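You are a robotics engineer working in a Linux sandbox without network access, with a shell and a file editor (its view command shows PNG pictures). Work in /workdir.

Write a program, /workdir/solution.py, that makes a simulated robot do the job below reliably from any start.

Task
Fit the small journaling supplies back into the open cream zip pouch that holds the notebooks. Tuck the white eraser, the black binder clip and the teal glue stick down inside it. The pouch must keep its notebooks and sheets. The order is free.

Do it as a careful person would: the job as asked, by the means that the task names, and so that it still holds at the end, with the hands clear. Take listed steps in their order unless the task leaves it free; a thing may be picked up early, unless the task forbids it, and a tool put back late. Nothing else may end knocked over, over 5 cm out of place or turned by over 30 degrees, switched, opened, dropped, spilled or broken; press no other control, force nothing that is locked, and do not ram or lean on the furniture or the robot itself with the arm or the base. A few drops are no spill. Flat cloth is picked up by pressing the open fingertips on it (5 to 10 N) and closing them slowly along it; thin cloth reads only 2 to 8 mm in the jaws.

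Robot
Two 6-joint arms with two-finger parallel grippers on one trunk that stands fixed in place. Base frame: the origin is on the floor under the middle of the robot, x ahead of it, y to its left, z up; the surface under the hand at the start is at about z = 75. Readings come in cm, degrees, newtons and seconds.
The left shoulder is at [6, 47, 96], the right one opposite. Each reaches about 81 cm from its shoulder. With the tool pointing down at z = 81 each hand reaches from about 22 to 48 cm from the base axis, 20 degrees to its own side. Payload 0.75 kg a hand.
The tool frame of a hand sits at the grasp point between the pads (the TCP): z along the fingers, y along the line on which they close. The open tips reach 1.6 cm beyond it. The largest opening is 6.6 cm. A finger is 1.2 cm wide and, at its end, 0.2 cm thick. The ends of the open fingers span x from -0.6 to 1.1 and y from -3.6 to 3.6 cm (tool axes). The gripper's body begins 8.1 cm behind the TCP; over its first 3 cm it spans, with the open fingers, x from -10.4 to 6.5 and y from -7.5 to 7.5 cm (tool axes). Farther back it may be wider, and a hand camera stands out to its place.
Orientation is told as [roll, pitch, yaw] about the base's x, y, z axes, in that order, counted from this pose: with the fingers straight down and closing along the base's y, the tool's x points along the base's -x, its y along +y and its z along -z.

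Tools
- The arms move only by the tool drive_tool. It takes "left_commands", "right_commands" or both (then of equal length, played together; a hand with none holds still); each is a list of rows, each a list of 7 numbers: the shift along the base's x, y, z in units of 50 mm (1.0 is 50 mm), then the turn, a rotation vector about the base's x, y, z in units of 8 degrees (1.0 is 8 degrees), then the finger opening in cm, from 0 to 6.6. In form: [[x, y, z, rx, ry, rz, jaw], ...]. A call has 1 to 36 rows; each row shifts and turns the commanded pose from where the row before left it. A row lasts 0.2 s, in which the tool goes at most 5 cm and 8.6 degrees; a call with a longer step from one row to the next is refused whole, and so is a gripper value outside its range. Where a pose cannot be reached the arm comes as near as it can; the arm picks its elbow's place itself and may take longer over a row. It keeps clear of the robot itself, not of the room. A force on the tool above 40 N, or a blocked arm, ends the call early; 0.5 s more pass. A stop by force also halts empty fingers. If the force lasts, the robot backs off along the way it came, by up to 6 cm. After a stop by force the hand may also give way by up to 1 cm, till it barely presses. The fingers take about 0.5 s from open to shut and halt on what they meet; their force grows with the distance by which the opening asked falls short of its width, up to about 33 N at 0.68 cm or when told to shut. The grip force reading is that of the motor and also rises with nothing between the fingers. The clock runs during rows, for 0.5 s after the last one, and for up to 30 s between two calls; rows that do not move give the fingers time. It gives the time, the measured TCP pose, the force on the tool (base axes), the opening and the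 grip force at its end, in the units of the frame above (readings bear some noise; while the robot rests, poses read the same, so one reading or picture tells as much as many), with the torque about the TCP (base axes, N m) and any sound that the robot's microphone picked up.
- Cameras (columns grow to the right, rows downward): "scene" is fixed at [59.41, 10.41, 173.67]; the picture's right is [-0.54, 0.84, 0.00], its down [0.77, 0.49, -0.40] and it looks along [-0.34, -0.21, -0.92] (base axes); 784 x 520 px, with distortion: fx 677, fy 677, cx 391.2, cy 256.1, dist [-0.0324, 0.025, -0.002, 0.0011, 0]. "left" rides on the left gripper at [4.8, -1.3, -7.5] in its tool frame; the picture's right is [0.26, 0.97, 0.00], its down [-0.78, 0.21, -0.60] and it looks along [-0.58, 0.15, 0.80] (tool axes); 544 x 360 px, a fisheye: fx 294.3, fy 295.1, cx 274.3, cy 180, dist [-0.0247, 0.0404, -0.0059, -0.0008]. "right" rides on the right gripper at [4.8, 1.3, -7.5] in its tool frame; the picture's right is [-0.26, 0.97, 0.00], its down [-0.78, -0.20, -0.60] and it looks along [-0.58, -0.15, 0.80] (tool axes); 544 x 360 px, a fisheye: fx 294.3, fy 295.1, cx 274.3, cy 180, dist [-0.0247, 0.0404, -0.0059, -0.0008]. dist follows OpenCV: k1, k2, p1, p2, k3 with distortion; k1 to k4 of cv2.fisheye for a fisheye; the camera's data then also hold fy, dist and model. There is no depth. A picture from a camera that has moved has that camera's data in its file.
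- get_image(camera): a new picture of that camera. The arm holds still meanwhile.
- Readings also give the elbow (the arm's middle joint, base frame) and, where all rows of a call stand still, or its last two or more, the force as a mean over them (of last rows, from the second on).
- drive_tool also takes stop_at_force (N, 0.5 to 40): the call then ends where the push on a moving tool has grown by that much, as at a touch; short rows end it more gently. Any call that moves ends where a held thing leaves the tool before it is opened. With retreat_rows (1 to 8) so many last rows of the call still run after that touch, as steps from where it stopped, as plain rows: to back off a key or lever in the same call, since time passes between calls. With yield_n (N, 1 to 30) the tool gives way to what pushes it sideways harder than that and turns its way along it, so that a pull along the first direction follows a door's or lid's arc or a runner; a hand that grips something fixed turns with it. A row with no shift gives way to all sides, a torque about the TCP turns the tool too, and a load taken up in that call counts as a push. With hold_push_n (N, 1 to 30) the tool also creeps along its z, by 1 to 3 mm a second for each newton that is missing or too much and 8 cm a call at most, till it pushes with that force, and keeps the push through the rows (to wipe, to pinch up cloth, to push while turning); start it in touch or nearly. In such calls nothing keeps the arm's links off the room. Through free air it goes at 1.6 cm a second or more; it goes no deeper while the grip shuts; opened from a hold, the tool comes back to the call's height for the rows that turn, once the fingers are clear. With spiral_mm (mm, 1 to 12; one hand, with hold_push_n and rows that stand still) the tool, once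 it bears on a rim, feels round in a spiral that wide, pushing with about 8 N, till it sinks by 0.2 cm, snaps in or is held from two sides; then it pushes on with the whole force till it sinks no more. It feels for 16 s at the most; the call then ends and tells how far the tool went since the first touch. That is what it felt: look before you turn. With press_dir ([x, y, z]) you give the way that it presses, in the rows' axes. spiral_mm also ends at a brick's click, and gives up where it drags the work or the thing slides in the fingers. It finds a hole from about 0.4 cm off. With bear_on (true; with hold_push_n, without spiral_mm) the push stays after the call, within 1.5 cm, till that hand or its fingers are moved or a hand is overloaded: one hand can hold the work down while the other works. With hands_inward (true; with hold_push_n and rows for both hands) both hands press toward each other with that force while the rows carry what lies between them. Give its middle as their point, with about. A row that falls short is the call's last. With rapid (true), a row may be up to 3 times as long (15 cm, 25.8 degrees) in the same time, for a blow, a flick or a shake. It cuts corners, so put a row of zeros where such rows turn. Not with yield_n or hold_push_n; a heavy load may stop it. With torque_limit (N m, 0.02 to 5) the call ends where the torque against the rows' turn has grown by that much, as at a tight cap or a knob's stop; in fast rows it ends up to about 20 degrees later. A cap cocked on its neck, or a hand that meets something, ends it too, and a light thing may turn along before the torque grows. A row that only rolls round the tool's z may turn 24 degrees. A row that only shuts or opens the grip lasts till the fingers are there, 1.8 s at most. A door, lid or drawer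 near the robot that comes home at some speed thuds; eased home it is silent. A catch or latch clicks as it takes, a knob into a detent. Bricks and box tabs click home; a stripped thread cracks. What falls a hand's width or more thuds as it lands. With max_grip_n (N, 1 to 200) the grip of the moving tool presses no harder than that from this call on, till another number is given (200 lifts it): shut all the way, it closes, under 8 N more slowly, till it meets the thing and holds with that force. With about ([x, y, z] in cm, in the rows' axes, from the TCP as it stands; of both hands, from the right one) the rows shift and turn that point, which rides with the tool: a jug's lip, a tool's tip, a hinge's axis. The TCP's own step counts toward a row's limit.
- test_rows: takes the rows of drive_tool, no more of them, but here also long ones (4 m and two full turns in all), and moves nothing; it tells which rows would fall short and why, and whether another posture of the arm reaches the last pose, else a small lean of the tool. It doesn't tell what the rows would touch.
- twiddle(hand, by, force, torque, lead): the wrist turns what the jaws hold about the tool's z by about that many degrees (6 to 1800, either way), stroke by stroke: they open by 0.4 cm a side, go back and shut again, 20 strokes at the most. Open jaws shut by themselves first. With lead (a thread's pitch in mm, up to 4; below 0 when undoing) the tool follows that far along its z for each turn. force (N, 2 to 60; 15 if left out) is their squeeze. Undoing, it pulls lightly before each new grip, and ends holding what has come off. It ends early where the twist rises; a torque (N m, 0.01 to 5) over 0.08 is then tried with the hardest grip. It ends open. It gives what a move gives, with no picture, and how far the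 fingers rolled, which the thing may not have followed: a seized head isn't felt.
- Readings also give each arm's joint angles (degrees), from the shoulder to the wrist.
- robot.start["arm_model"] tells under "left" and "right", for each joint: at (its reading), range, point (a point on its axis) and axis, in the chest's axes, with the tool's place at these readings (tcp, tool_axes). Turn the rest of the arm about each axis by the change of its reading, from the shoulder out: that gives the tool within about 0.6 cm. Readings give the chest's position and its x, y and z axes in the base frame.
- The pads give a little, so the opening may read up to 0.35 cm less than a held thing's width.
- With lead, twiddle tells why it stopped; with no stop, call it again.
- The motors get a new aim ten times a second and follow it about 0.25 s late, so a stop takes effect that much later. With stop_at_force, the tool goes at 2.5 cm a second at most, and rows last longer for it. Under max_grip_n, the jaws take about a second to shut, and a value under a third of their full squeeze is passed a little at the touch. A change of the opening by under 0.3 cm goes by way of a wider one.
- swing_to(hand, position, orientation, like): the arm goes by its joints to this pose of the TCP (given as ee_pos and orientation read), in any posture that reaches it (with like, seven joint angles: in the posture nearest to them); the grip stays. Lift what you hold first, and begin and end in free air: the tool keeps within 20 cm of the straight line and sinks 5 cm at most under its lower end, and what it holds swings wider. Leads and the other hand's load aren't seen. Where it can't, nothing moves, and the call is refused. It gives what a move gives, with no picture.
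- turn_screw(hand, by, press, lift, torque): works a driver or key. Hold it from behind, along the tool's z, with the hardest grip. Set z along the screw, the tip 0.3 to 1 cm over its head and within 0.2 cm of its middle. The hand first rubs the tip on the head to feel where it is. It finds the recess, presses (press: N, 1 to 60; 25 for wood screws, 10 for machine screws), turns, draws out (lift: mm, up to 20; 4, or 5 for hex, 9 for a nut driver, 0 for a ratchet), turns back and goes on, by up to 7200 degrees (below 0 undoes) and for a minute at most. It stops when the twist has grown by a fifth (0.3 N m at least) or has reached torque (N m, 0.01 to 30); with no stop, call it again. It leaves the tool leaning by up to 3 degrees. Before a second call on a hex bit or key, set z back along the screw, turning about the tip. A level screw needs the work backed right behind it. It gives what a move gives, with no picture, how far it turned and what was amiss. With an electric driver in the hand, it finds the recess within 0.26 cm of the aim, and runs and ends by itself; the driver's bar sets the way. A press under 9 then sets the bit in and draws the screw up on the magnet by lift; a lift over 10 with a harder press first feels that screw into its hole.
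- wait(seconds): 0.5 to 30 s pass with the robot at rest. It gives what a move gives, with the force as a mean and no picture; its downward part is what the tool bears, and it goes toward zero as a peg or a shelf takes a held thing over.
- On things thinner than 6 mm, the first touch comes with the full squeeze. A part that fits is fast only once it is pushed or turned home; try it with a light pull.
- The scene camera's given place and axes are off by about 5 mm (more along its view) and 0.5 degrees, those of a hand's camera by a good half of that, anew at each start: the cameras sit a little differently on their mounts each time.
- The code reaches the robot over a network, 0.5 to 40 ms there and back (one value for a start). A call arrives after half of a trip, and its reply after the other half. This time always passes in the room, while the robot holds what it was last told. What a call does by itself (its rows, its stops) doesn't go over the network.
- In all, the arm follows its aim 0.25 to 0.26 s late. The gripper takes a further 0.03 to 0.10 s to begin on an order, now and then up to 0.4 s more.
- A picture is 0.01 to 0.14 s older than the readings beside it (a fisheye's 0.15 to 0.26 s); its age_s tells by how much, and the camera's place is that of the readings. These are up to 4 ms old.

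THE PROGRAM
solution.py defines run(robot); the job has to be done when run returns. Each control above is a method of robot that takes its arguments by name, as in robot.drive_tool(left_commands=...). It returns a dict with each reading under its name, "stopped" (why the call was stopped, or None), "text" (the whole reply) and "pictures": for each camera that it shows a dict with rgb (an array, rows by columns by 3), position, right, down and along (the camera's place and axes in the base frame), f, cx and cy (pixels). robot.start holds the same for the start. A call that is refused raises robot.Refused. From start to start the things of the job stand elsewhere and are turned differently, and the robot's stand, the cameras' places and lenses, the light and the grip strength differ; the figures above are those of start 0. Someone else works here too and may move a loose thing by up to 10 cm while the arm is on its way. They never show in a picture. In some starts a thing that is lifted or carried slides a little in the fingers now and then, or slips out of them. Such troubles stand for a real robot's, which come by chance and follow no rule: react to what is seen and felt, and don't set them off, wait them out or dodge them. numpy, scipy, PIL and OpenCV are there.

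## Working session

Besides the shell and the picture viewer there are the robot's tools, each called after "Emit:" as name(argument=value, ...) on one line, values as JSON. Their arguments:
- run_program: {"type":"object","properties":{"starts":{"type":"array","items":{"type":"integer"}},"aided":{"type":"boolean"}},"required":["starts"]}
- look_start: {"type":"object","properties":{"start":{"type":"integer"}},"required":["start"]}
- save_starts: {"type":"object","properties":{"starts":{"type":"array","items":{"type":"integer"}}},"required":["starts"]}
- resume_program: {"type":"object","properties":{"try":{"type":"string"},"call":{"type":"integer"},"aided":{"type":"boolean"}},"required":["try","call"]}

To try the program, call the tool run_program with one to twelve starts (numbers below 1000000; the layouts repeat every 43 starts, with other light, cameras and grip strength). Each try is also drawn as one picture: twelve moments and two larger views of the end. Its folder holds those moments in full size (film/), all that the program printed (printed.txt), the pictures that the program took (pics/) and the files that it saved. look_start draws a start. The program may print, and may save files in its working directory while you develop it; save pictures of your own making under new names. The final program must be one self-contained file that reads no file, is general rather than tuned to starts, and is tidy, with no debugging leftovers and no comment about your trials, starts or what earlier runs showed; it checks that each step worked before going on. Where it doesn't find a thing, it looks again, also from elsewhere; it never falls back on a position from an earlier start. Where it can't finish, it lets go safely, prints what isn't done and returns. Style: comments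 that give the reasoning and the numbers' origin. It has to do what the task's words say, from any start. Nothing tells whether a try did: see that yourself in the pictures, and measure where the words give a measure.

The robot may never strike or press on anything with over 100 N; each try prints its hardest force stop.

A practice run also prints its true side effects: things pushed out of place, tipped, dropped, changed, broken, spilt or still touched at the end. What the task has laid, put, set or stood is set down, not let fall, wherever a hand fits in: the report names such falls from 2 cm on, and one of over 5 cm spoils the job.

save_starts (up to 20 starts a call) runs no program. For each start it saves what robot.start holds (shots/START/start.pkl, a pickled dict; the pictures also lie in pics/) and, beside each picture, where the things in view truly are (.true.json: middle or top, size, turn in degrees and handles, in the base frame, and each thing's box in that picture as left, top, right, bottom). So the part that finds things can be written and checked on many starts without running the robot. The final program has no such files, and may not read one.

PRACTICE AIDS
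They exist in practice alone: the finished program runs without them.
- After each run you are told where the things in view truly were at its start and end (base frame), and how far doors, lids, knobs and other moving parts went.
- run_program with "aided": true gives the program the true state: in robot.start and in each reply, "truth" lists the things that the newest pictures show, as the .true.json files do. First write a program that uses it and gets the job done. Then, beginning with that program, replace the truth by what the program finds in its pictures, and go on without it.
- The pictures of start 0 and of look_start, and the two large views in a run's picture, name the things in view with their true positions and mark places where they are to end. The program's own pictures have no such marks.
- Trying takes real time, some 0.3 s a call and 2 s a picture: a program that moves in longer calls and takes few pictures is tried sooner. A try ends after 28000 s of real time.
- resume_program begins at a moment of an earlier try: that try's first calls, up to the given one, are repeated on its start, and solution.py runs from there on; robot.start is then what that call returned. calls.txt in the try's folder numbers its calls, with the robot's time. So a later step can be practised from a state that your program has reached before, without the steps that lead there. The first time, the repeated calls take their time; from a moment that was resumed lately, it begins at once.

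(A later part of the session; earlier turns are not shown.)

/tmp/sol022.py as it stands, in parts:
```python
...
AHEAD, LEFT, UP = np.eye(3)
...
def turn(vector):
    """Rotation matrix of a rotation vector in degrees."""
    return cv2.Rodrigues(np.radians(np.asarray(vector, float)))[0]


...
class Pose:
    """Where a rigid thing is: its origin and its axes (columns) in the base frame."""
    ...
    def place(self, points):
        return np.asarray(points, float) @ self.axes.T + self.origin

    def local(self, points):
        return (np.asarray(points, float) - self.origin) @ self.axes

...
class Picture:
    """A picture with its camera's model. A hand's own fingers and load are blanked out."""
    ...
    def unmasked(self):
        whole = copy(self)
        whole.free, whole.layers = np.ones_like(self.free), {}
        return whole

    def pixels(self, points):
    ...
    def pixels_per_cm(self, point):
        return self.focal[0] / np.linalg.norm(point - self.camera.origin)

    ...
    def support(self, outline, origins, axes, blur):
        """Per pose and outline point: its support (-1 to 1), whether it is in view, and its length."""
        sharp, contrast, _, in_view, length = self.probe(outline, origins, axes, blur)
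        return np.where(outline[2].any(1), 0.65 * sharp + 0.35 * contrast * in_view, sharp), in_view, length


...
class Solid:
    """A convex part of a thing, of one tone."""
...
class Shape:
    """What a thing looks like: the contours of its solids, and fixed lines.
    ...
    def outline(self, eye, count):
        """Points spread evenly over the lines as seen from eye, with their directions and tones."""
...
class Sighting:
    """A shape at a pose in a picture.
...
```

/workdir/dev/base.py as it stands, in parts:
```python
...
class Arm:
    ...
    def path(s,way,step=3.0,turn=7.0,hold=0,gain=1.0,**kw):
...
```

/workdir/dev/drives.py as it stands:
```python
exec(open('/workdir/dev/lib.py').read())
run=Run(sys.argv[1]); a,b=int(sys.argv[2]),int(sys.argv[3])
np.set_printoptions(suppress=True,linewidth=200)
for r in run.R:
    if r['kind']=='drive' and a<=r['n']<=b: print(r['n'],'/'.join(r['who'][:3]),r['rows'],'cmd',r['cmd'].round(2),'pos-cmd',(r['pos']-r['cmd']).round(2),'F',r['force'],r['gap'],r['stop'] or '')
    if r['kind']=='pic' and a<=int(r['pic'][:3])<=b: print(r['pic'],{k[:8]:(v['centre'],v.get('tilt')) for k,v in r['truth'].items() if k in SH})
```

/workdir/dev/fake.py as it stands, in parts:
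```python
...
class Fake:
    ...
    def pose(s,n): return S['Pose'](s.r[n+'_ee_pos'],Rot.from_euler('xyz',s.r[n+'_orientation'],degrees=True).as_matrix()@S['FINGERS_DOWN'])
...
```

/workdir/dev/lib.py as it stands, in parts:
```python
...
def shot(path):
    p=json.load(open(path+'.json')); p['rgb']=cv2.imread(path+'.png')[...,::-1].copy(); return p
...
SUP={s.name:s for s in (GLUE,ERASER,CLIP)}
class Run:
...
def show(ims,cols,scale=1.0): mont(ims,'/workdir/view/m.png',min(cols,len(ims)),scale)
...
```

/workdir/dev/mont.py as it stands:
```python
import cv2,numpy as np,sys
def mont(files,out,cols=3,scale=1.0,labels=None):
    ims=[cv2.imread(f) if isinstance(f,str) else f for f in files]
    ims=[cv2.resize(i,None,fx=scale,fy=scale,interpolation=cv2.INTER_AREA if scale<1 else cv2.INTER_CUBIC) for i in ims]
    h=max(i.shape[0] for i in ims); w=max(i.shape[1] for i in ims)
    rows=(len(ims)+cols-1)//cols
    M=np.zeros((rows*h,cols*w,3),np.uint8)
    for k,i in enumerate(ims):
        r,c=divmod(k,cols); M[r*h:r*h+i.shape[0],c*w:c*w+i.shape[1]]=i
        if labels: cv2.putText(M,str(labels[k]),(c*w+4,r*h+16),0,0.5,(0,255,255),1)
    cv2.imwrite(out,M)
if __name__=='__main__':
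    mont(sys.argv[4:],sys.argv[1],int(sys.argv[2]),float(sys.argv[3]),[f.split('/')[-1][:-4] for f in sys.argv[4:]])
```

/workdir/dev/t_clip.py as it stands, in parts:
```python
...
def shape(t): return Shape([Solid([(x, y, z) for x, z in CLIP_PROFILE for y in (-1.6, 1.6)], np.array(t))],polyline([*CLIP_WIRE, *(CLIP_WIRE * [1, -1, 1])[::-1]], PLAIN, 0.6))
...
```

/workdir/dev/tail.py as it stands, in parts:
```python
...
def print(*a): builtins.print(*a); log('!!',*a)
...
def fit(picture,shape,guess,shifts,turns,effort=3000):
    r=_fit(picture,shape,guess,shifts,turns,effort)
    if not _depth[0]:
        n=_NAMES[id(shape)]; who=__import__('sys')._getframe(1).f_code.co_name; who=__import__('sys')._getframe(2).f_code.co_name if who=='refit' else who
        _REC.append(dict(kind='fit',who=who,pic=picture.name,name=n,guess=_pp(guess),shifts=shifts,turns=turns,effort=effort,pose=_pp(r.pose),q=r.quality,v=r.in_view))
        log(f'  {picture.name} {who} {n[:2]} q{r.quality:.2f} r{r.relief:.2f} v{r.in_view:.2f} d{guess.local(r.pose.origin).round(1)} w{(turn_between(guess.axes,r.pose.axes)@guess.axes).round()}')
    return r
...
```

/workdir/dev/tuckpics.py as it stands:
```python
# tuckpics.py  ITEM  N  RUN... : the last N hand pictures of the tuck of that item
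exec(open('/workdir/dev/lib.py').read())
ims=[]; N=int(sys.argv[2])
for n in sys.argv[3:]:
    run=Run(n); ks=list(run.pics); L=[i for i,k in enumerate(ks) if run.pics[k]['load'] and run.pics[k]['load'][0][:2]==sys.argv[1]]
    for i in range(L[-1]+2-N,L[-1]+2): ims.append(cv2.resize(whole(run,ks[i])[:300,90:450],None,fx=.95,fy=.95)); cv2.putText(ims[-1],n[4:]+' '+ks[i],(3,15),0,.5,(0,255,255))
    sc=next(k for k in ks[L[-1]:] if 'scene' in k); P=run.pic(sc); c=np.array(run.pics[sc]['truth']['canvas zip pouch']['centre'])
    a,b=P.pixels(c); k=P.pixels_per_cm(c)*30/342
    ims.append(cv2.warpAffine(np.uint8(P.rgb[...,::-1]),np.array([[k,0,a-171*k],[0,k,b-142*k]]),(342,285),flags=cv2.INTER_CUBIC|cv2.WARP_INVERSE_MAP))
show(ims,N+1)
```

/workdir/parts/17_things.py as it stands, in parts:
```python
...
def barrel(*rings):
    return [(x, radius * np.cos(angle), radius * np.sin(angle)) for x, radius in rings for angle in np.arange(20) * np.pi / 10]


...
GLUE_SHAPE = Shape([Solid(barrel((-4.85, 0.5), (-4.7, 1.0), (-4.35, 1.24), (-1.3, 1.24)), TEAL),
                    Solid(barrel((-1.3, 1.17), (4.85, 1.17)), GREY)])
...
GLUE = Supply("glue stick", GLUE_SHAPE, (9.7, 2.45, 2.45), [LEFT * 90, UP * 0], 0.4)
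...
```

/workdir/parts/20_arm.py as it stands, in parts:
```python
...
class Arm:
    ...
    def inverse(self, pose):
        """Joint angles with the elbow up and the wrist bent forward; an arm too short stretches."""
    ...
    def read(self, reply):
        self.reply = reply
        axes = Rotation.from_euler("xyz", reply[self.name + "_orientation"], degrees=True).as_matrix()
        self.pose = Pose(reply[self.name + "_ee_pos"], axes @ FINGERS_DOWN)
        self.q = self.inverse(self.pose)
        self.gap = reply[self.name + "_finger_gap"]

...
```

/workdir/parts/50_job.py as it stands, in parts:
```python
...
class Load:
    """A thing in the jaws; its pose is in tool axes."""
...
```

View /workdir/view/m.png

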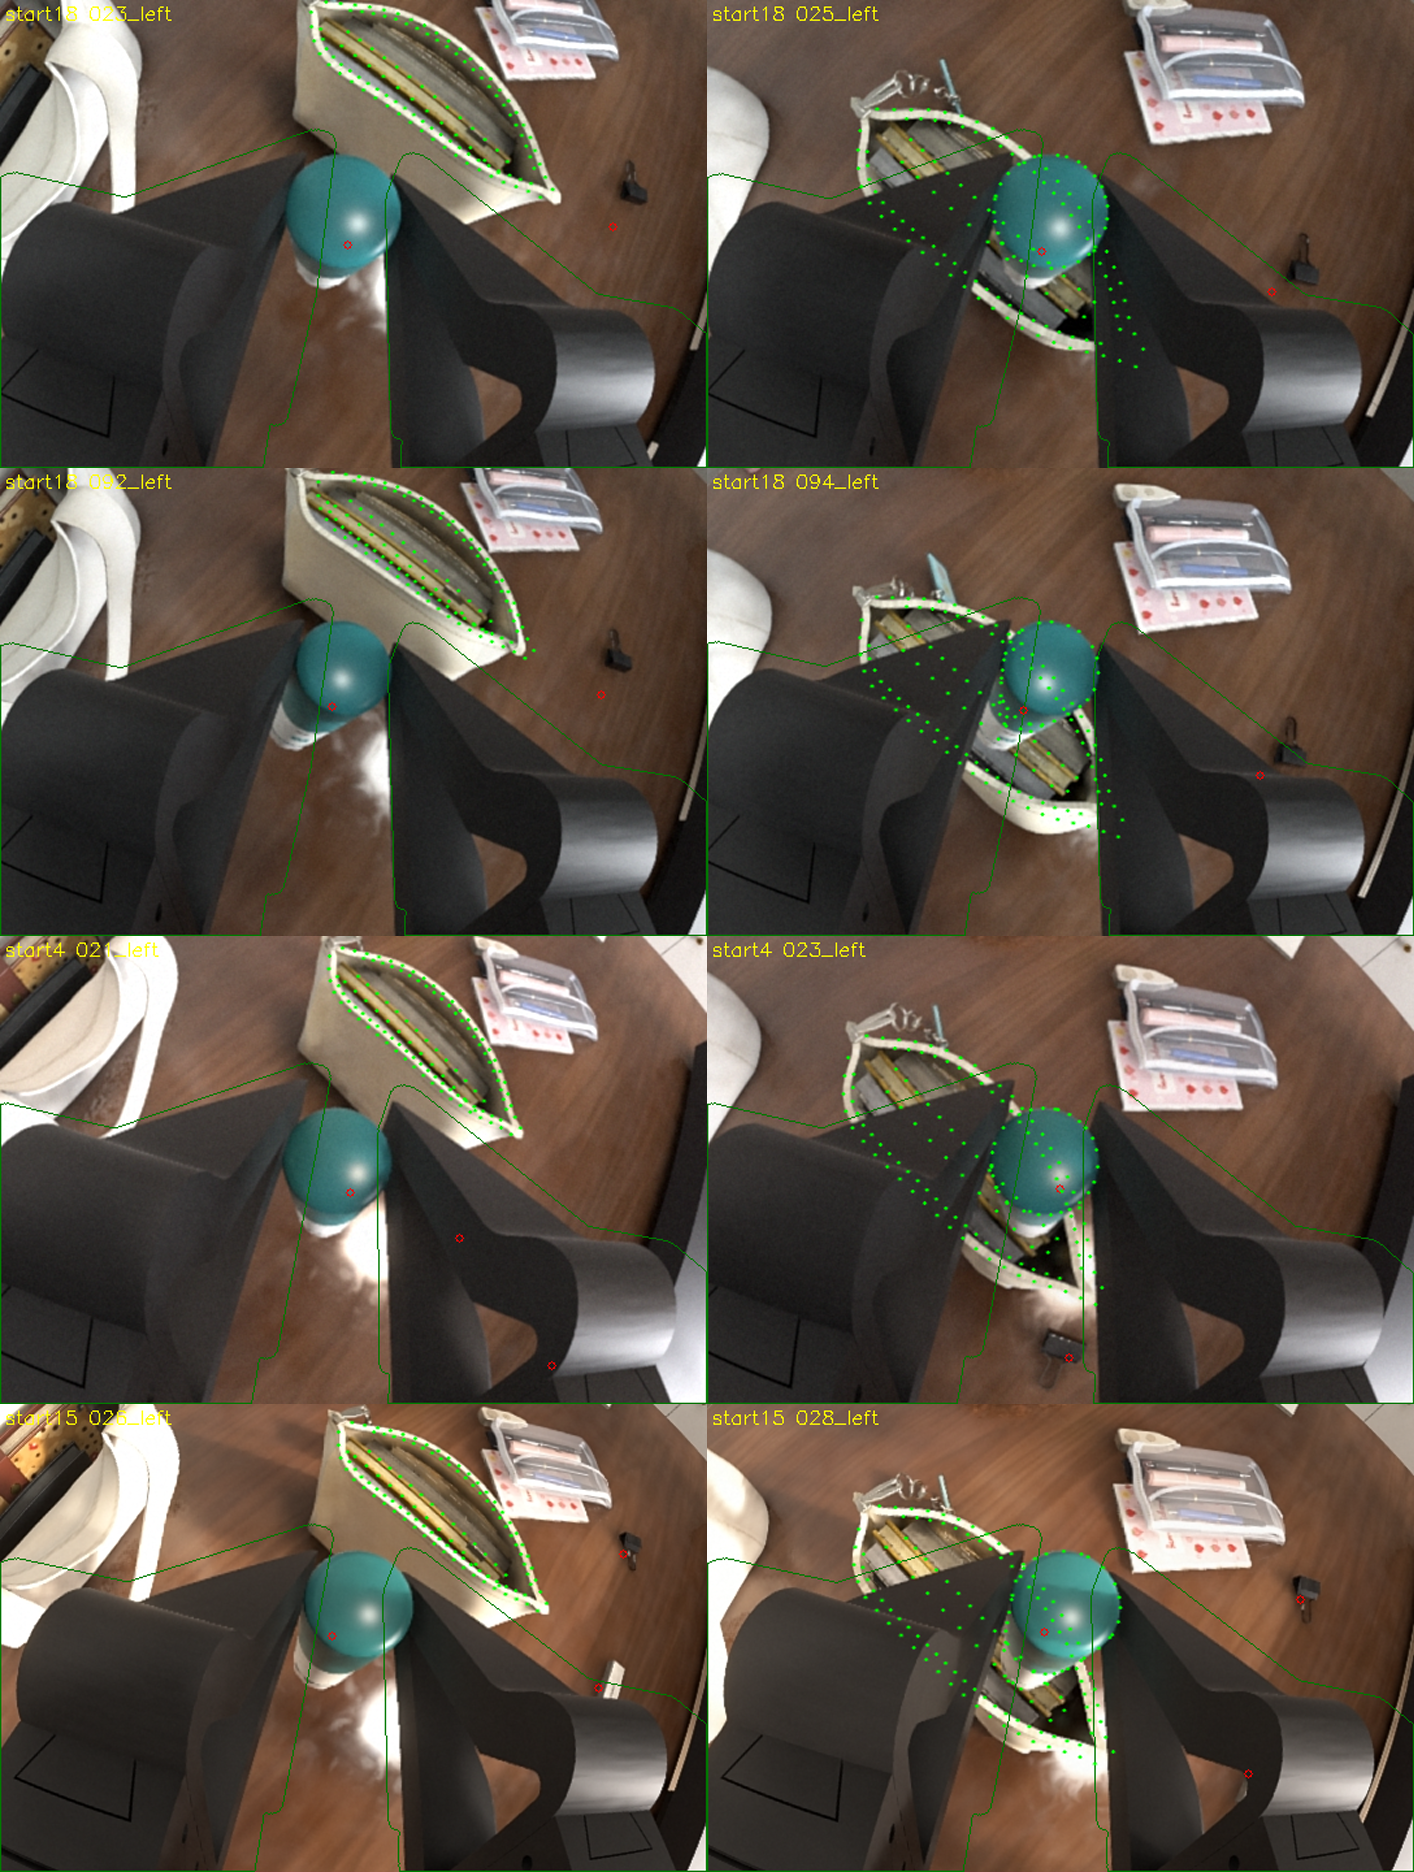

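```bash
cd /workdir && python dev/drives.py 024_start18 94 135 | cut -c1-190; python dev/tuckpics.py gl 7 024_start18
```

```text
094_left {'glue sti': ([59.2, -0.7, 93.4], 12), 'canvas z': ([62.2, -0.5, 80.8], None), 'eraser': ([27.0, 17.4, 75.6], 0), 'binder c': ([36.7, -15.1, 75.8], 0)}
95 follow/line/g 4 cmd [ 57.07   0.09 101.38] pos-cmd [ 0.5  -0.1  -3.01] F [ 29.  -20.4   1.5] 2.41 
96 follow/line/g 5 cmd [ 56.06   0.58 102.33] pos-cmd [ 0.44 -0.15 -2.72] F [ 26.8 -19.7   1. ] 2.41 
97 follow/line/g 4 cmd [ 55.25   0.99 101.88] pos-cmd [ 0.43 -0.19 -2.67] F [ 23.1 -15.6  -1.5] 2.41 
98 follow/line/g 4 cmd [ 54.37   1.39 101.68] pos-cmd [ 0.4  -0.15 -2.58] F [ 23.5 -17.5   0.1] 2.41 
099_left {'glue sti': ([55.4, 0.6, 92.9], 11), 'canvas z': ([62.2, -0.5, 80.8], None), 'eraser': ([27.0, 17.4, 75.6], 0), 'binder c': ([36.7, -15.1, 75.8], 0)}
100 follow/line/g 1 cmd [54.6   1.21 98.79] pos-cmd [ 0.25 -0.01  0.2 ] F [ 7.2 -4.8  6.1] 2.41 
101 follow/line/g 1 cmd [54.61  1.2  98.53] pos-cmd [0.24 0.01 0.33] F [ 7.5 -4.7  5.8] 2.41 
102 follow/line/g 1 cmd [54.61  1.19 98.26] pos-cmd [ 0.23 -0.05  0.59] F [2.3 0.6 4.4] 2.41 
103 follow/line/g 1 cmd [54.61  1.19 98.  ] pos-cmd [ 0.19 -0.09  0.57] F [-1.8  2.2  4.7] 2.41 
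104 follow/line/g 1 cmd [54.61  1.18 97.74] pos-cmd [ 0.21 -0.07  0.67] F [ 5.3 -2.3  6.8] 2.41 
105 follow/line/g 1 cmd [54.61  1.18 97.74] pos-cmd [ 0.2  -0.07  0.63] F [ 4.1 -2.6  5.8] 2.41 
106_left {'glue sti': ([55.4, 0.4, 92.2], 11), 'canvas z': ([62.2, -0.5, 80.8], None), 'eraser': ([27.0, 17.4, 75.6], 0), 'binder c': ([36.7, -15.1, 75.8], 0)}
107 follow/line/g 3 cmd [53.66  1.34 99.96] pos-cmd [ 0.24 -0.28 -2.54] F [ 23.1 -16.8  -1.7] 2.41 
108 follow/line/g 3 cmd [ 53.26   1.58 100.1 ] pos-cmd [ 0.32 -0.22 -2.52] F [ 22.1 -16.1  -1.9] 2.41 
109 follow/line/g 4 cmd [52.54  1.61 99.69] pos-cmd [ 0.39 -0.2  -2.38] F [ 21.4 -15.4  -1.6] 2.41 
110_left {'glue sti': ([53.4, 0.6, 91.2], 11), 'canvas z': ([62.2, -0.5, 80.8], None), 'eraser': ([27.0, 17.4, 75.6], 0), 'binder c': ([36.7, -15.1, 75.8], 0)}
111 follow/bob/g 1 cmd [52.73  1.47 96.96] pos-cmd [ 0.21 -0.22  0.43] F [ 5.  -2.5  5.2] 2.41 
112 follow/bob/g 1 cmd [52.73  1.47 96.76] pos-cmd [ 0.19 -0.19  0.51] F [0.1 0.8 2.7] 2.41 
113 follow/bob/g 1 cmd [52.72  1.47 96.56] pos-cmd [ 0.12 -0.2   0.61] F [ 3.4 -3.4  5.8] 2.41 
114 follow/bob/g 1 cmd [52.72  1.47 96.37] pos-cmd [ 0.04 -0.12  0.42] F [-6.6  6.1  2.1] 2.41 
115 follow/bob/g 1 cmd [52.72  1.47 96.17] pos-cmd [ 0.04 -0.09  0.48] F [ 4.5 -1.8  5.7] 2.41 
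116 follow/bob/g 1 cmd [52.72  1.47 95.97] pos-cmd [ 0.05 -0.13  0.59] F [-0.3  0.3  6.3] 2.41 
117 follow/bob/g 1 cmd [52.71  1.48 95.78] pos-cmd [-0.03 -0.14  0.21] F [-15.5  11.9   0.2] 2.41 
118 follow/bob/g 1 cmd [52.71  1.48 95.58] pos-cmd [-0.03 -0.16  0.41] F [-4.5  3.9  4.2] 2.41 
119 follow/bob/g 1 cmd [52.71  1.48 95.38] pos-cmd [-0.03 -0.14  0.43] F [-10.2   7.2   3.1] 2.41 
120 follow/bob/g 1 cmd [52.71  1.48 95.38] pos-cmd [-0.02 -0.14  0.42] F [-9.3  7.2  2.4] 2.41 
121_left {'glue sti': ([53.1, 0.6, 89.7], 10), 'canvas z': ([62.1, -0.5, 80.7], None), 'eraser': ([27.0, 17.4, 75.6], 0), 'binder c': ([36.7, -15.1, 75.8], 0)}
122 follow/line/g 3 cmd [53.75  1.44 94.77] pos-cmd [-0.13 -0.23  0.31] F [-10.8   7.8   3.6] 2.41 
123 follow/line/g 1 cmd [53.53  1.61 93.7 ] pos-cmd [ 0.12 -0.38  0.97] F [ 2.9 -2.4  5.6] 2.41 
124 follow/line/g 1 cmd [53.51  1.63 93.1 ] pos-cmd [ 0.14 -0.29  1.11] F [ 3.7 -1.8  8.2] 2.41 
125 follow/line/g 1 cmd [53.48  1.66 92.51] pos-cmd [ 0.16 -0.34  1.45] F [ 3.6 -2.5  8.8] 2.41 
126 follow/line/g 1 cmd [53.45  1.68 91.91] pos-cmd [ 0.02 -0.26  1.15] F [ 3.3 -2.5  6.7] 2.41 
127 follow/line/g 1 cmd [53.43  1.7  91.32] pos-cmd [-0.01 -0.22  1.  ] F [ 2.2 -1.8  6.6] 2.38 
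128 follow/line/g 1 cmd [53.4   1.72 90.72] pos-cmd [ 0.01 -0.22  0.75] F [ 0.9 -0.3  4.4] 2.38 
129 follow/line/g 1 cmd [53.37  1.75 90.12] pos-cmd [ 0.01 -0.29  0.7 ] F [ 2.4 -2.1  5.9] 2.38 
130 follow/line/g 1 cmd [53.35  1.77 89.53] pos-cmd [-0.05 -0.2   0.64] F [ 3.4 -2.4  6.4] 2.38 
131 follow/line/g 1 cmd [53.32  1.79 88.93] pos-cmd [-0.06 -0.24  0.64] F [ 2.7 -2.3  5.3] 2.38 
132 follow/line/g 1 cmd [53.3   1.81 88.33] pos-cmd [ 0.  -0.3  0.6] F [ 2.3 -2.4  6.1] 2.38 
133 follow/line/g 1 cmd [53.3   1.81 88.33] pos-cmd [-0.02 -0.25  0.52] F [ 3.9 -1.4  4.9] 2.38 
134_left {'glue sti': ([53.0, 1.0, 83.0], 14), 'canvas z': ([62.2, 0.8, 80.4], None), 'eraser': ([27.0, 17.4, 75.6], 0), 'binder c': ([36.7, -15.1, 75.8], 0)}
135 <genexpr>/set_jaws/sinks 1 cmd [53.3   1.81 88.33] pos-cmd [-0.01 -0.23  0.41] F [0.  1.6 3.4] 3.3 
```

View /workdir/view/m.png

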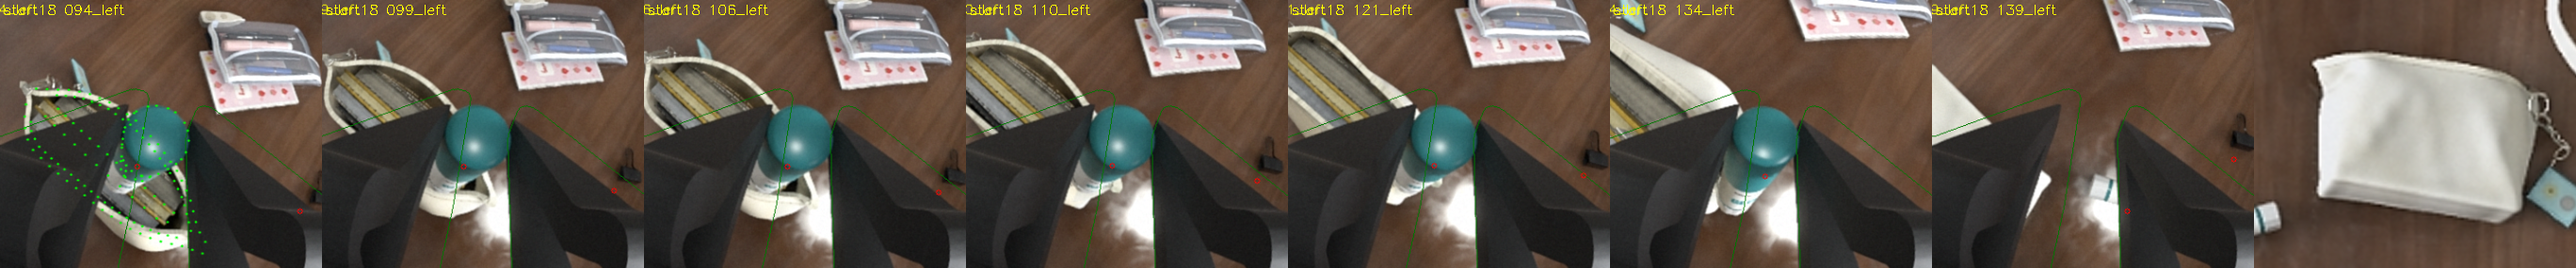

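```bash
cd /workdir && cat dev/t_hover.py; ls runs | tail -40 | tr '\n' ' '; python - <<'E'
exec(open('/workdir/dev/lib.py').read())
r=Run('024_start18'); print(r.pics['094_left']['truth']['glue stick']); print(r.pics['094_left']['truth']['binder clip']);print(r.pics['094_left']['truth']['eraser'])
E
```

```text
exec(open('/workdir/dev/lib.py').read())
np.set_printoptions(suppress=True,linewidth=220,precision=1)
import os
def cases(pats):
    for pat in pats:
        for d in sorted(glob.glob(f'/workdir/runs/{pat}*')):
            run=Run(os.path.basename(d)); F=run.fits
            for i,f in enumerate(F[:-1]):
                g=F[i+1]
                if f['who']=='sight_pouch' and g['who']=='check_load' and f['q']>0.3 and 'yellow notebook' in run.pics[g['pic']]['truth'] and g['name'] in run.pics[g['pic']]['truth']:
                    r=run.pics[g['pic']]
                    if np.linalg.norm((r['tool'][0]-f['pose'][0])[:2])<9: yield run,f,g
def masked(run,k):
    r=run.pics[k]; T=Pose(*r['tool']); L=Load(SUP[r['load'][0]],Pose(*r['load'][1]))
    return Picture(shot(r['path']),map(T.place,finger_solids(r['gap'])+[L.corners])),T,L
def true_rel(run,k,name):
    T=run.pics[k]['truth']; y=T['yellow notebook']; hd=Pose(*run.pics[k]['pouch']).heading
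    h=y['yaw']-90; h=hd+(h-hd+90)%180-90
    return Pose.upright(at_height(y['centre'],0),h).local(T[name]['centre'])+[0.6,0.08,0]
if __name__=='__main__':
  rows=[]; ims=[]
  for run,f,g in cases(sys.argv[1:]):
    P,T,L=masked(run,g['pic']); P0=masked(run,f['pic'])[0]
    old=Pose(*f['pose']); c=Pose(*g['pose']).origin if g['q']>0.75*L.supply.quality else (T@L.pose).origin
    tr=true_rel(run,g['pic'],g['name'])
    sight=np.linalg.svd([old.origin-P0.camera.origin])[2]
    seen=fit(P,POUCH_SHAPE,old,sight*[[0.9],[0.3],[0.3]],np.diag([.7,.7,1]),4000)
    out=[]
    for p in (old,seen.pose):
        e=p.local(c)+RIM*UP-tr; ray=(T.place(L.foot)-P.camera.origin)@p.axes
        out+=[*e,*(e-ray*e[2]/ray[2])[:2]]
    rows.append(out); print(run.name[1:],g['pic'],g['name'][:2],np.array(out[:3]),np.array(out[3:5]),'->',np.array(out[5:8]),np.array(out[8:]),f'q{seen.quality:.2f} v{seen.in_view:.2f} lq{g["q"]:.2f}')
  R=np.array(rows); np.set_printoptions(precision=2); print(R.mean(0),'\n',R.std(0),'\n',np.abs(R).max(0))
015_start28 015_start3 016_start14 016_start28 016_start3 016_start31 016_start35 017_start14 017_start28 017_start31 017_start42 017_start57 018_start35 018_start9 019_start0 019_start3 020_start0 020_start26 020_start5 020_start9 021_start1 021_start10 021_start11 021_start13 021_start4 021_start5 021_start6 021_start8 022_start1 022_start15 022_start17 022_start18 022_start19 022_start4 022_start5 022_start8 023_start15 024_start15 024_start18 024_start4 {'name': 'glue stick', 'centre': [59.2, -0.7, 93.4], 'size': [2.5, 2.4, 9.7], 'yaw': -132.0, 'tilt': 12, 'foot_top_z': [88.4, 98.4]}
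{'name': 'binder clip', 'centre': [36.7, -15.1, 75.8], 'size': [3.2, 5.3, 1.7], 'yaw': -159.0, 'tilt': 0, 'foot_top_z': [75.0, 76.7]}
{'name': 'eraser', 'centre': [27.0, 17.4, 75.6], 'size': [6.2, 2.2, 1.2], 'yaw': -27.0, 'tilt': 0, 'foot_top_z': [75.0, 76.2]}
```

```bash
cd /workdir && cat > dev/t_load.py <<'E'
# t_load.py ITEM RUNPATTERN... : load fits, old way against several starts chosen by evidence
exec(open('/workdir/dev/lib.py').read())
np.set_printoptions(suppress=True,linewidth=220,precision=1)
import os
def evidence(P,shape,pose):
    o=shape.outline(pose.local(P.camera.origin),160)
    s,v,l=P.support(o,pose.origin[None],pose.axes[None],max(0.8,round(0.04*P.pixels_per_cm(pose.origin))))
    return ((s-0.15*v)*l).sum()
def new(P,T,L):
    a=T.axes.T; out=[]
    for s in (0,-12,12):
        g=T@Pose(np.zeros(3),turn(LEFT*s))@L.pose
        seen=fit(P,L.supply.held_shape,g,a*[[.4],[.2],[.4]],a*[[1],[3],[1]],2000)
        out.append((evidence(P,L.supply.held_shape,seen.pose),s,seen))
    return sorted(out,key=lambda o:-o[0])
def cases(item,pats):
    for pat in pats:
        for d in sorted(glob.glob(f'/workdir/runs/{pat}*')):
            run=Run(os.path.basename(d)); ks=list(run.pics); groups=[]; last=None
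            for f in run.fits:
                r=run.pics[f['pic']]
                if f['who'] in('sight_pouch','check_load') and r['load'] and r['load'][0][:2]==item:
                    i=ks.index(f['pic'])
                    if last is None or i-last>3: groups.append([])
                    if f['pic'] not in groups[-1]: groups[-1].append(f['pic'])
                    last=i
            for g in groups: yield run,g
def crop(P,T,L,fits,text,size=7.5,out=230):
    c=T.place([-0.3,0,0.3]); a,b=P.pixels(c); k=P.pixels_per_cm(c)*size/out
    im=cv2.warpAffine(np.uint8(P.rgb[...,::-1]),np.array([[k,0,a-out/2*k],[0,k,b-out/2*k]]),(out,out),flags=cv2.INTER_CUBIC|cv2.WARP_INVERSE_MAP)
    for p,col in fits:
        for u in (P.pixels(p.place(L.supply.held_shape.outline(p.local(P.camera.origin),70)[0]))-[a,b])/k+out/2: cv2.circle(im,tuple(np.int32(u*16)),14,col,-1,cv2.LINE_AA,4)
    cv2.putText(im,text,(3,out-5),0,.42,(0,255,255),1); return im
if __name__=='__main__':
  ims=[]
  for run,g in cases(sys.argv[1],sys.argv[2:]):
    r=run.pics[g[0]]; L=Load(SUP[r['load'][0]],Pose(*r['load'][1])); line=f"{run.name[1:]:12} {L.foot} t{L.tilt:.0f} "
    for k in (g[-2] if len(g)>1 else g[0],g[-1]):
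        P=Picture(shot(run.pics[k]['path'])); T=Pose(*run.pics[k]['tool']); o=new(P,T,L); N=Load(L.supply,T.inverse()@o[0][2].pose)
        line+=f"| {N.foot} t{N.tilt:.0f} q{o[0][2].quality:.2f} "+' '.join(f"{e*100:.0f}" for e,_,_ in o)
        ims.append(crop(P,T,L,[(o[0][2].pose,(0,255,0))],run.name[1:]+' '+k[:3]))
    print(line,'true tilt',run.pics[k]['truth'].get(L.supply.name,{}).get('tilt'))
  show(ims,8)
E
time OMP_NUM_THREADS=1 python dev/t_load.py gl 024 022 021
```

```text
24_start15   [-6.4 -0.   5.6] t50 | [-6.5 -0.   5.5] t50 q0.62 366 359 257| [-6.5 -0.   5.5] t50 q0.58 340 271 171 true tilt 3
24_start18   [-6.4 -0.   5.5] t49 | [-6.3 -0.   5.5] t49 q0.65 357 350 276| [-5.4 -0.4  6.4] t41 q0.67 315 290 246 true tilt 4
24_start18   [-7.1 -0.   6. ] t52 | [-6.5 -0.5  7.3] t45 q0.53 247 238 148| [-6.5 -0.4  7.2] t45 q0.52 243 227 96 true tilt 12
24_start4    [-6.9  0.   5.5] t51 | [-7.   0.3  5.5] t50 q0.64 327 258 173| [-6.3 -0.2  6.4] t43 q0.67 300 262 238 true tilt 4
24_start4    [-7.2  0.   6. ] t52 | [-7.1 -0.3  6.1] t52 q0.64 339 247 207| [-7.1 -0.3  6.1] t52 q0.61 321 260 215 true tilt 3
22_start1    [-6.9 -0.   5.4] t50 | [-7.  -0.   5.5] t50 q0.64 333 302 195| [-7.  -0.1  5.4] t50 q0.64 332 312 174 true tilt 4
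22_start15   [-6.8  0.   5.8] t50 | [-7.   0.3  5.7] t51 q0.62 323 280 157| [-6.9  0.3  5.6] t50 q0.62 321 287 234 true tilt 1
22_start17   [-6.6 -0.   5.6] t50 | [-6.5 -0.2  5.6] t49 q0.53 295 243 184| [-6.5 -0.2  5.7] t49 q0.52 288 270 165 true tilt 6
22_start18   [-6.7 -0.   5.5] t50 | [-7.2 -0.6  4.3] t59 q0.51 321 267 217| [-7.3 -0.6  4.3] t59 q0.57 361 251 200 true tilt 14
22_start18   [-6.5 -0.1  5.4] t50 | [-6.6 -0.1  5.4] t50 q0.51 268 261 221| [-6.6 -0.1  5.4] t50 q0.51 271 245 205 true tilt 13
22_start19   [-6.4 -0.   5.8] t50 | [-6.3 -0.1  5.8] t49 q0.62 347 251 208| [-6.3 -0.2  5.8] t49 q0.60 339 296 201 true tilt 3
22_start4    [-6.9 -0.   5.4] t50 | [-7.   0.1  5.4] t50 q0.63 330 330 248| [-7.   0.2  5.4] t50 q0.56 280 261 209 true tilt 3
22_start5    [-6.8  0.   5.6] t50 | [-6.7 -0.1  5.7] t50 q0.61 322 293 159| [-6.7 -0.1  5.7] t50 q0.65 353 318 188 true tilt 2
22_start8    [-6.7 -0.   5.8] t50 | [-6.7 -0.1  5.8] t50 q0.64 354 260 206| [-6.8 -0.   5.7] t51 q0.55 293 292 251 true tilt 6
21_start1    [-6.8  0.   5.5] t50 | [-6.8  0.1  5.6] t50 q0.60 315 262 130| [-6.8  0.1  6. ] t48 q0.64 324 316 161 true tilt 5
21_start10   [-6.5  0.   5.5] t50 | [-6.6  0.2  5.5] t50 q0.61 338 275 196| [-6.6  0.2  5.5] t50 q0.56 303 281 190 true tilt 4
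21_start11   [-6.7 -0.   5.5] t50 | [-6.7  0.2  5.4] t51 q0.62 348 252 163| [-6.8  0.2  5.4] t51 q0.57 315 256 187 true tilt 3
21_start13   [-6.6  0.   5.5] t50 | [-6.6  0.3  5.6] t50 q0.59 324 312 292| [-6.6  0.3  5.6] t50 q0.57 312 290 254 true tilt 5
21_start4    [-6.4  0.   5.8] t50 | [-6.5  0.3  5.7] t50 q0.63 337 308 212| [-5.4 -0.3  7.1] t39 q0.63 275 255 207 true tilt 4
21_start5    [-6.5 -0.   5.4] t50 | [-6.6 -0.2  5.5] t50 q0.62 336 305 175| [-6.5 -0.2  5.4] t50 q0.64 356 331 196 true tilt 1
21_start6    [-6.7 -0.   5.6] t50 | [-6.7  0.   5.7] t50 q0.60 333 263 149| [-6.6  0.1  5.7] t50 q0.56 306 277 178 true tilt 1
21_start8    [-6.7 -0.   5.5] t50 | [-6.8 -0.   5.5] t51 q0.62 342 252 184| [-6.9 -0.   5.5] t51 q0.56 302 301 282 true tilt 6
real	0m11.978s
user	0m11.696s
sys	0m0.223s
```

View /workdir/view/m.png

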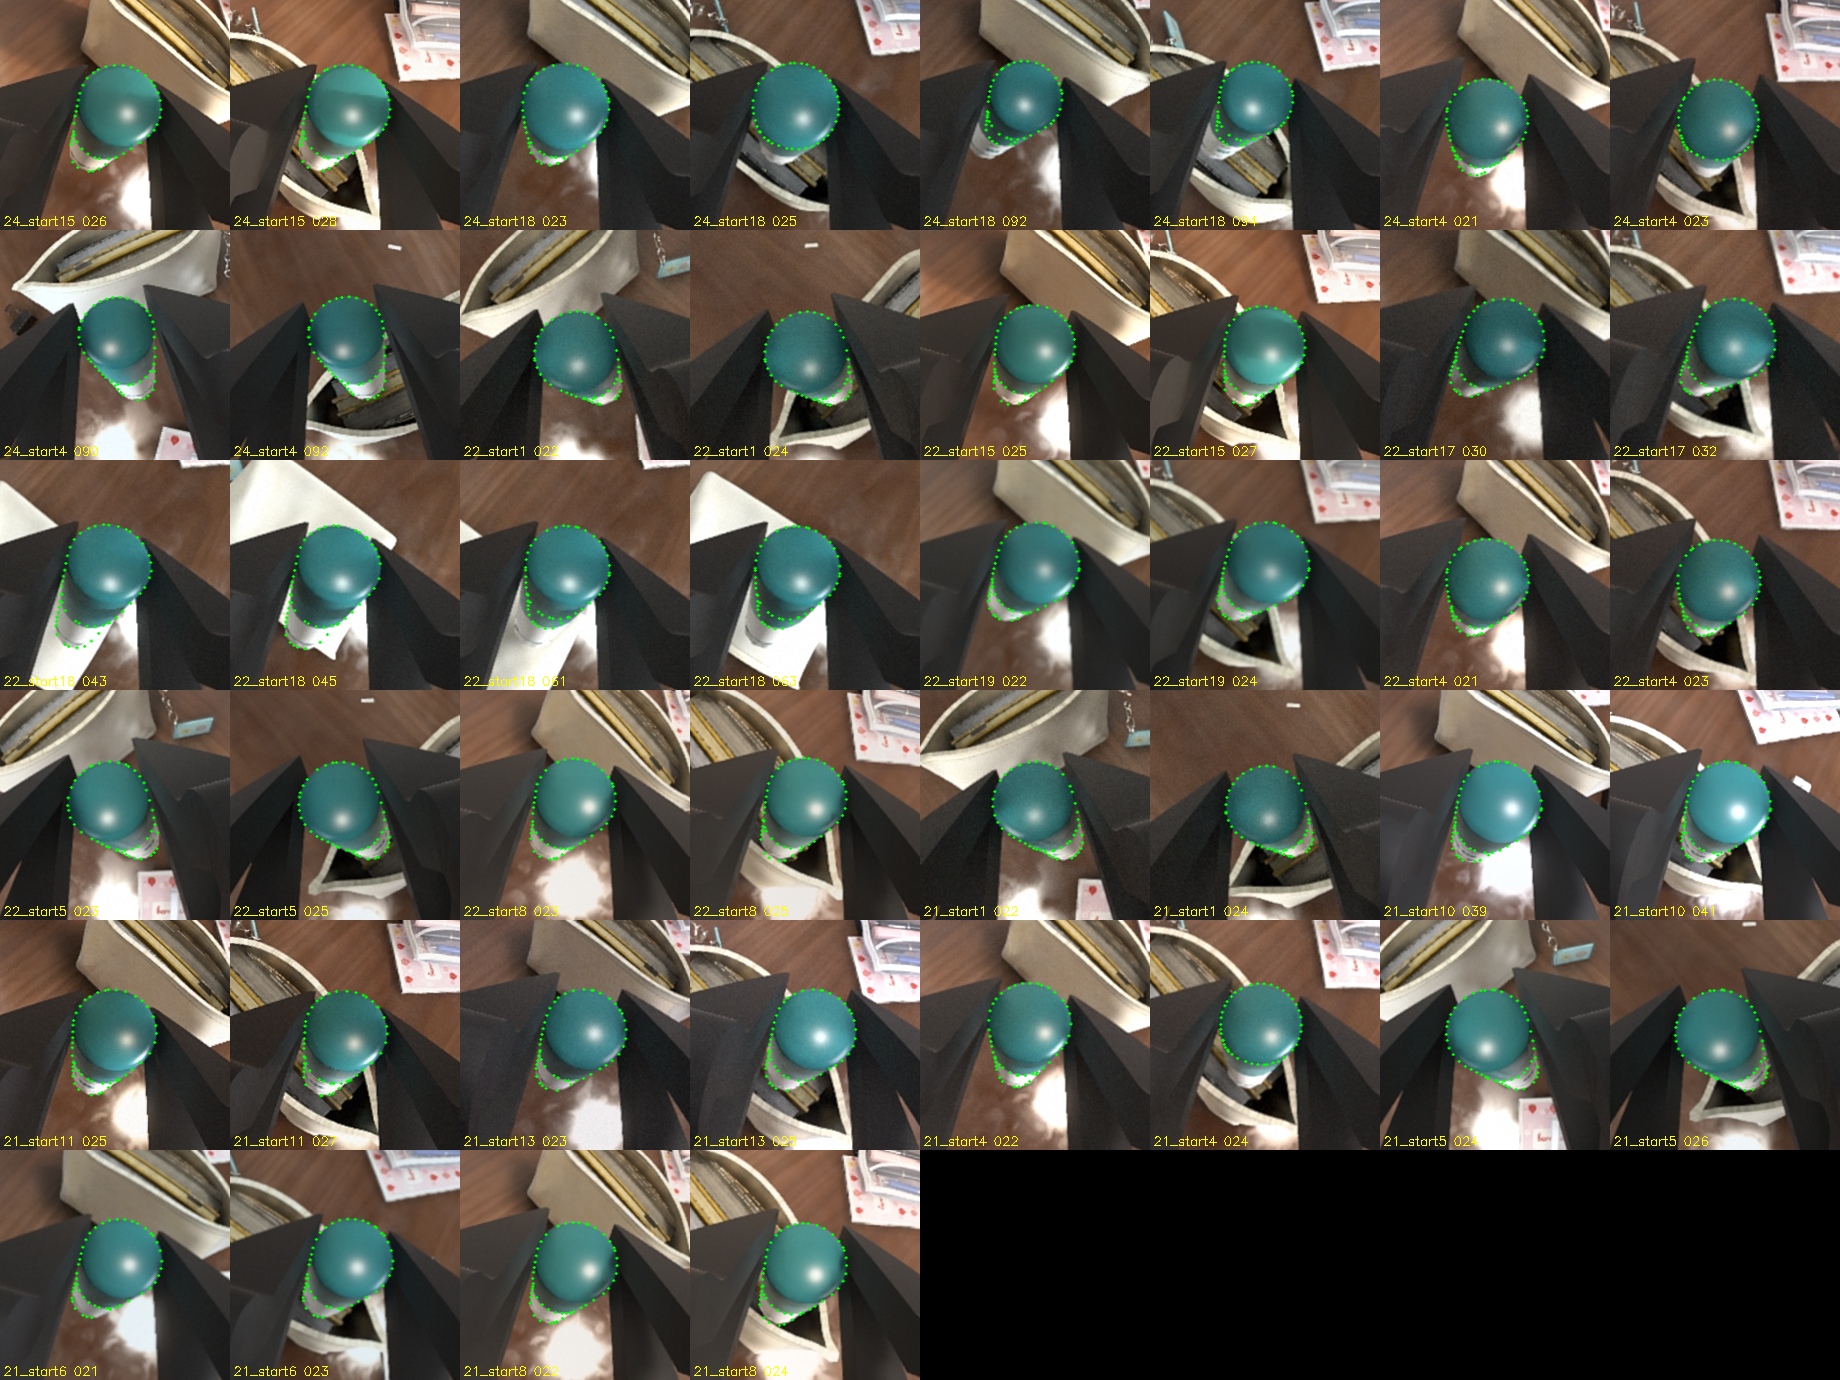

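```bash
cd /workdir && cat > dev/t_load2.py <<'E'
exec(open('/workdir/dev/t_load.py').read().split("if __name__")[0])
WHITE=np.array([0.5,0,2.5])
GLUE.held_shape=Shape([GLUE_SHAPE.solids[0],Solid(barrel((-1.3, 1.17), (4.85, 1.17)), WHITE)])
ims=[]
for run,g in cases(sys.argv[1],sys.argv[2:]):
    if len(g)<2: continue
    r=run.pics[g[0]]; L=Load(SUP[r['load'][0]],Pose(*r['load'][1])); line=f"{run.name[1:]:12} {L.foot} t{L.tilt:.0f} "
    A,B=(Picture(shot(run.pics[k]['path'])) for k in g[-2:]); M=B.unmasked(); M.rgb=(A.rgb+B.rgb)/2
    for P,k in ((A,g[-2]),(M,g[-1])):
        T=Pose(*run.pics[k]['tool']); o=new(P,T,L); N=Load(L.supply,T.inverse()@o[0][2].pose)
        line+=f"| {N.foot} t{N.tilt:.0f} q{o[0][2].quality:.2f} "+' '.join(f"{e*100:.0f}" for e,_,_ in o)
        ims.append(crop(P,T,L,[(o[0][2].pose,(0,255,0))],run.name[1:]+' '+k[:3]))
    print(line,'| last q%.2f'%Sighting(B,L.supply.held_shape,o[0][2].pose,np.zeros(0)).quality,'true tilt',run.pics[k]['truth'].get(L.supply.name,{}).get('tilt'))
show(ims,8)
E
time OMP_NUM_THREADS=1 python dev/t_load2.py gl 024 022 021
```

```text
24_start15   [-6.4 -0.   5.6] t50 | [-6.5 -0.1  5.5] t50 q0.62 357 350 241| [-6.4 -0.1  5.5] t50 q0.60 348 259 182 | last q0.59 true tilt 3
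24_start18   [-6.4 -0.   5.5] t49 | [-6.3 -0.   5.5] t49 q0.64 348 272 225| [-6.3 -0.   5.5] t49 q0.63 352 286 225 | last q0.62 true tilt 4
24_start18   [-7.1 -0.   6. ] t52 | [-6.8 -0.4  7. ] t48 q0.46 213 188 138| [-6.8 -0.4  7. ] t48 q0.45 212 196 122 | last q0.45 true tilt 12
24_start4    [-6.9  0.   5.5] t51 | [-7.1  0.3  5.5] t51 q0.59 299 257 164| [-7.3  0.2  5.4] t52 q0.55 278 266 228 | last q0.55 true tilt 4
24_start4    [-7.2  0.   6. ] t52 | [-7.1 -0.3  6.1] t52 q0.63 330 281 224| [-7.1 -0.3  6.2] t52 q0.60 317 220 195 | last q0.59 true tilt 3
22_start1    [-6.9 -0.   5.4] t50 | [-7.  -0.   5.5] t50 q0.64 336 284 197| [-7.   0.   5.4] t50 q0.65 348 286 227 | last q0.64 true tilt 4
22_start15   [-6.8  0.   5.8] t50 | [-7.   0.2  5.7] t51 q0.60 316 258 253| [-7.   0.3  5.7] t50 q0.62 327 272 182 | last q0.63 true tilt 1
22_start17   [-6.6 -0.   5.6] t50 | [-6.5 -0.2  5.6] t49 q0.58 321 219 148| [-6.5 -0.2  5.7] t49 q0.60 333 243 192 | last q0.60 true tilt 6
22_start18   [-6.7 -0.   5.5] t50 | [-7.6 -0.4  3.9] t63 q0.40 249 217 208| [-7.3 -0.6  4.3] t59 q0.48 289 286 204 | last q0.52 true tilt 14
22_start18   [-6.5 -0.1  5.4] t50 | [-7.4 -0.5  4.2] t60 q0.41 231 217 206| [-5.3 -0.1  6.7] t39 q0.54 212 207 198 | last q0.53 true tilt 13
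22_start19   [-6.4 -0.   5.8] t50 | [-6.4 -0.2  5.8] t49 q0.63 358 236 214| [-6.3 -0.2  5.8] t49 q0.63 353 248 215 | last q0.63 true tilt 3
22_start4    [-6.9 -0.   5.4] t50 | [-6.9  0.1  5.4] t50 q0.61 314 250 213| [-7.   0.2  5.4] t50 q0.59 304 261 197 | last q0.59 true tilt 3
22_start5    [-6.8  0.   5.6] t50 | [-6.7 -0.   5.7] t50 q0.63 340 284 206| [-6.7 -0.   5.7] t50 q0.65 364 297 225 | last q0.67 true tilt 2
22_start8    [-6.7 -0.   5.8] t50 | [-6.7 -0.   5.8] t50 q0.63 347 237 212| [-6.7 -0.   5.8] t50 q0.59 320 238 177 | last q0.56 true tilt 6
21_start1    [-6.8  0.   5.5] t50 | [-6.8  0.1  5.6] t50 q0.60 317 315 262| [-6.9  0.1  5.7] t51 q0.62 329 267 156 | last q0.43 true tilt 5
21_start10   [-6.5  0.   5.5] t50 | [-6.6  0.2  5.5] t50 q0.58 314 265 234| [-6.7  0.2  5.5] t50 q0.58 312 279 232 | last q0.58 true tilt 4
21_start11   [-6.7 -0.   5.5] t50 | [-6.7  0.2  5.4] t51 q0.62 343 321 241| [-6.8  0.2  5.5] t51 q0.62 344 238 153 | last q0.60 true tilt 3
21_start13   [-6.6  0.   5.5] t50 | [-6.5  0.2  5.6] t50 q0.59 321 275 224| [-6.5  0.2  5.6] t50 q0.61 338 271 198 | last q0.60 true tilt 5
21_start4    [-6.4  0.   5.8] t50 | [-6.5  0.2  5.7] t50 q0.60 319 230 230| [-6.6  0.3  5.7] t50 q0.63 337 231 205 | last q0.62 true tilt 4
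21_start5    [-6.5 -0.   5.4] t50 | [-6.5 -0.1  5.5] t50 q0.63 343 304 230| [-6.5 -0.2  5.4] t50 q0.66 368 311 272 | last q0.67 true tilt 1
21_start6    [-6.7 -0.   5.6] t50 | [-6.7  0.   5.7] t50 q0.60 323 271 160| [-6.6  0.   5.8] t50 q0.60 321 261 224 | last q0.60 true tilt 1
21_start8    [-6.7 -0.   5.5] t50 | [-6.8 -0.1  5.5] t51 q0.61 331 257 180| [-6.8 -0.   5.5] t51 q0.60 329 276 251 | last q0.57 true tilt 6
real	0m11.688s
user	0m11.529s
sys	0m0.144s
```

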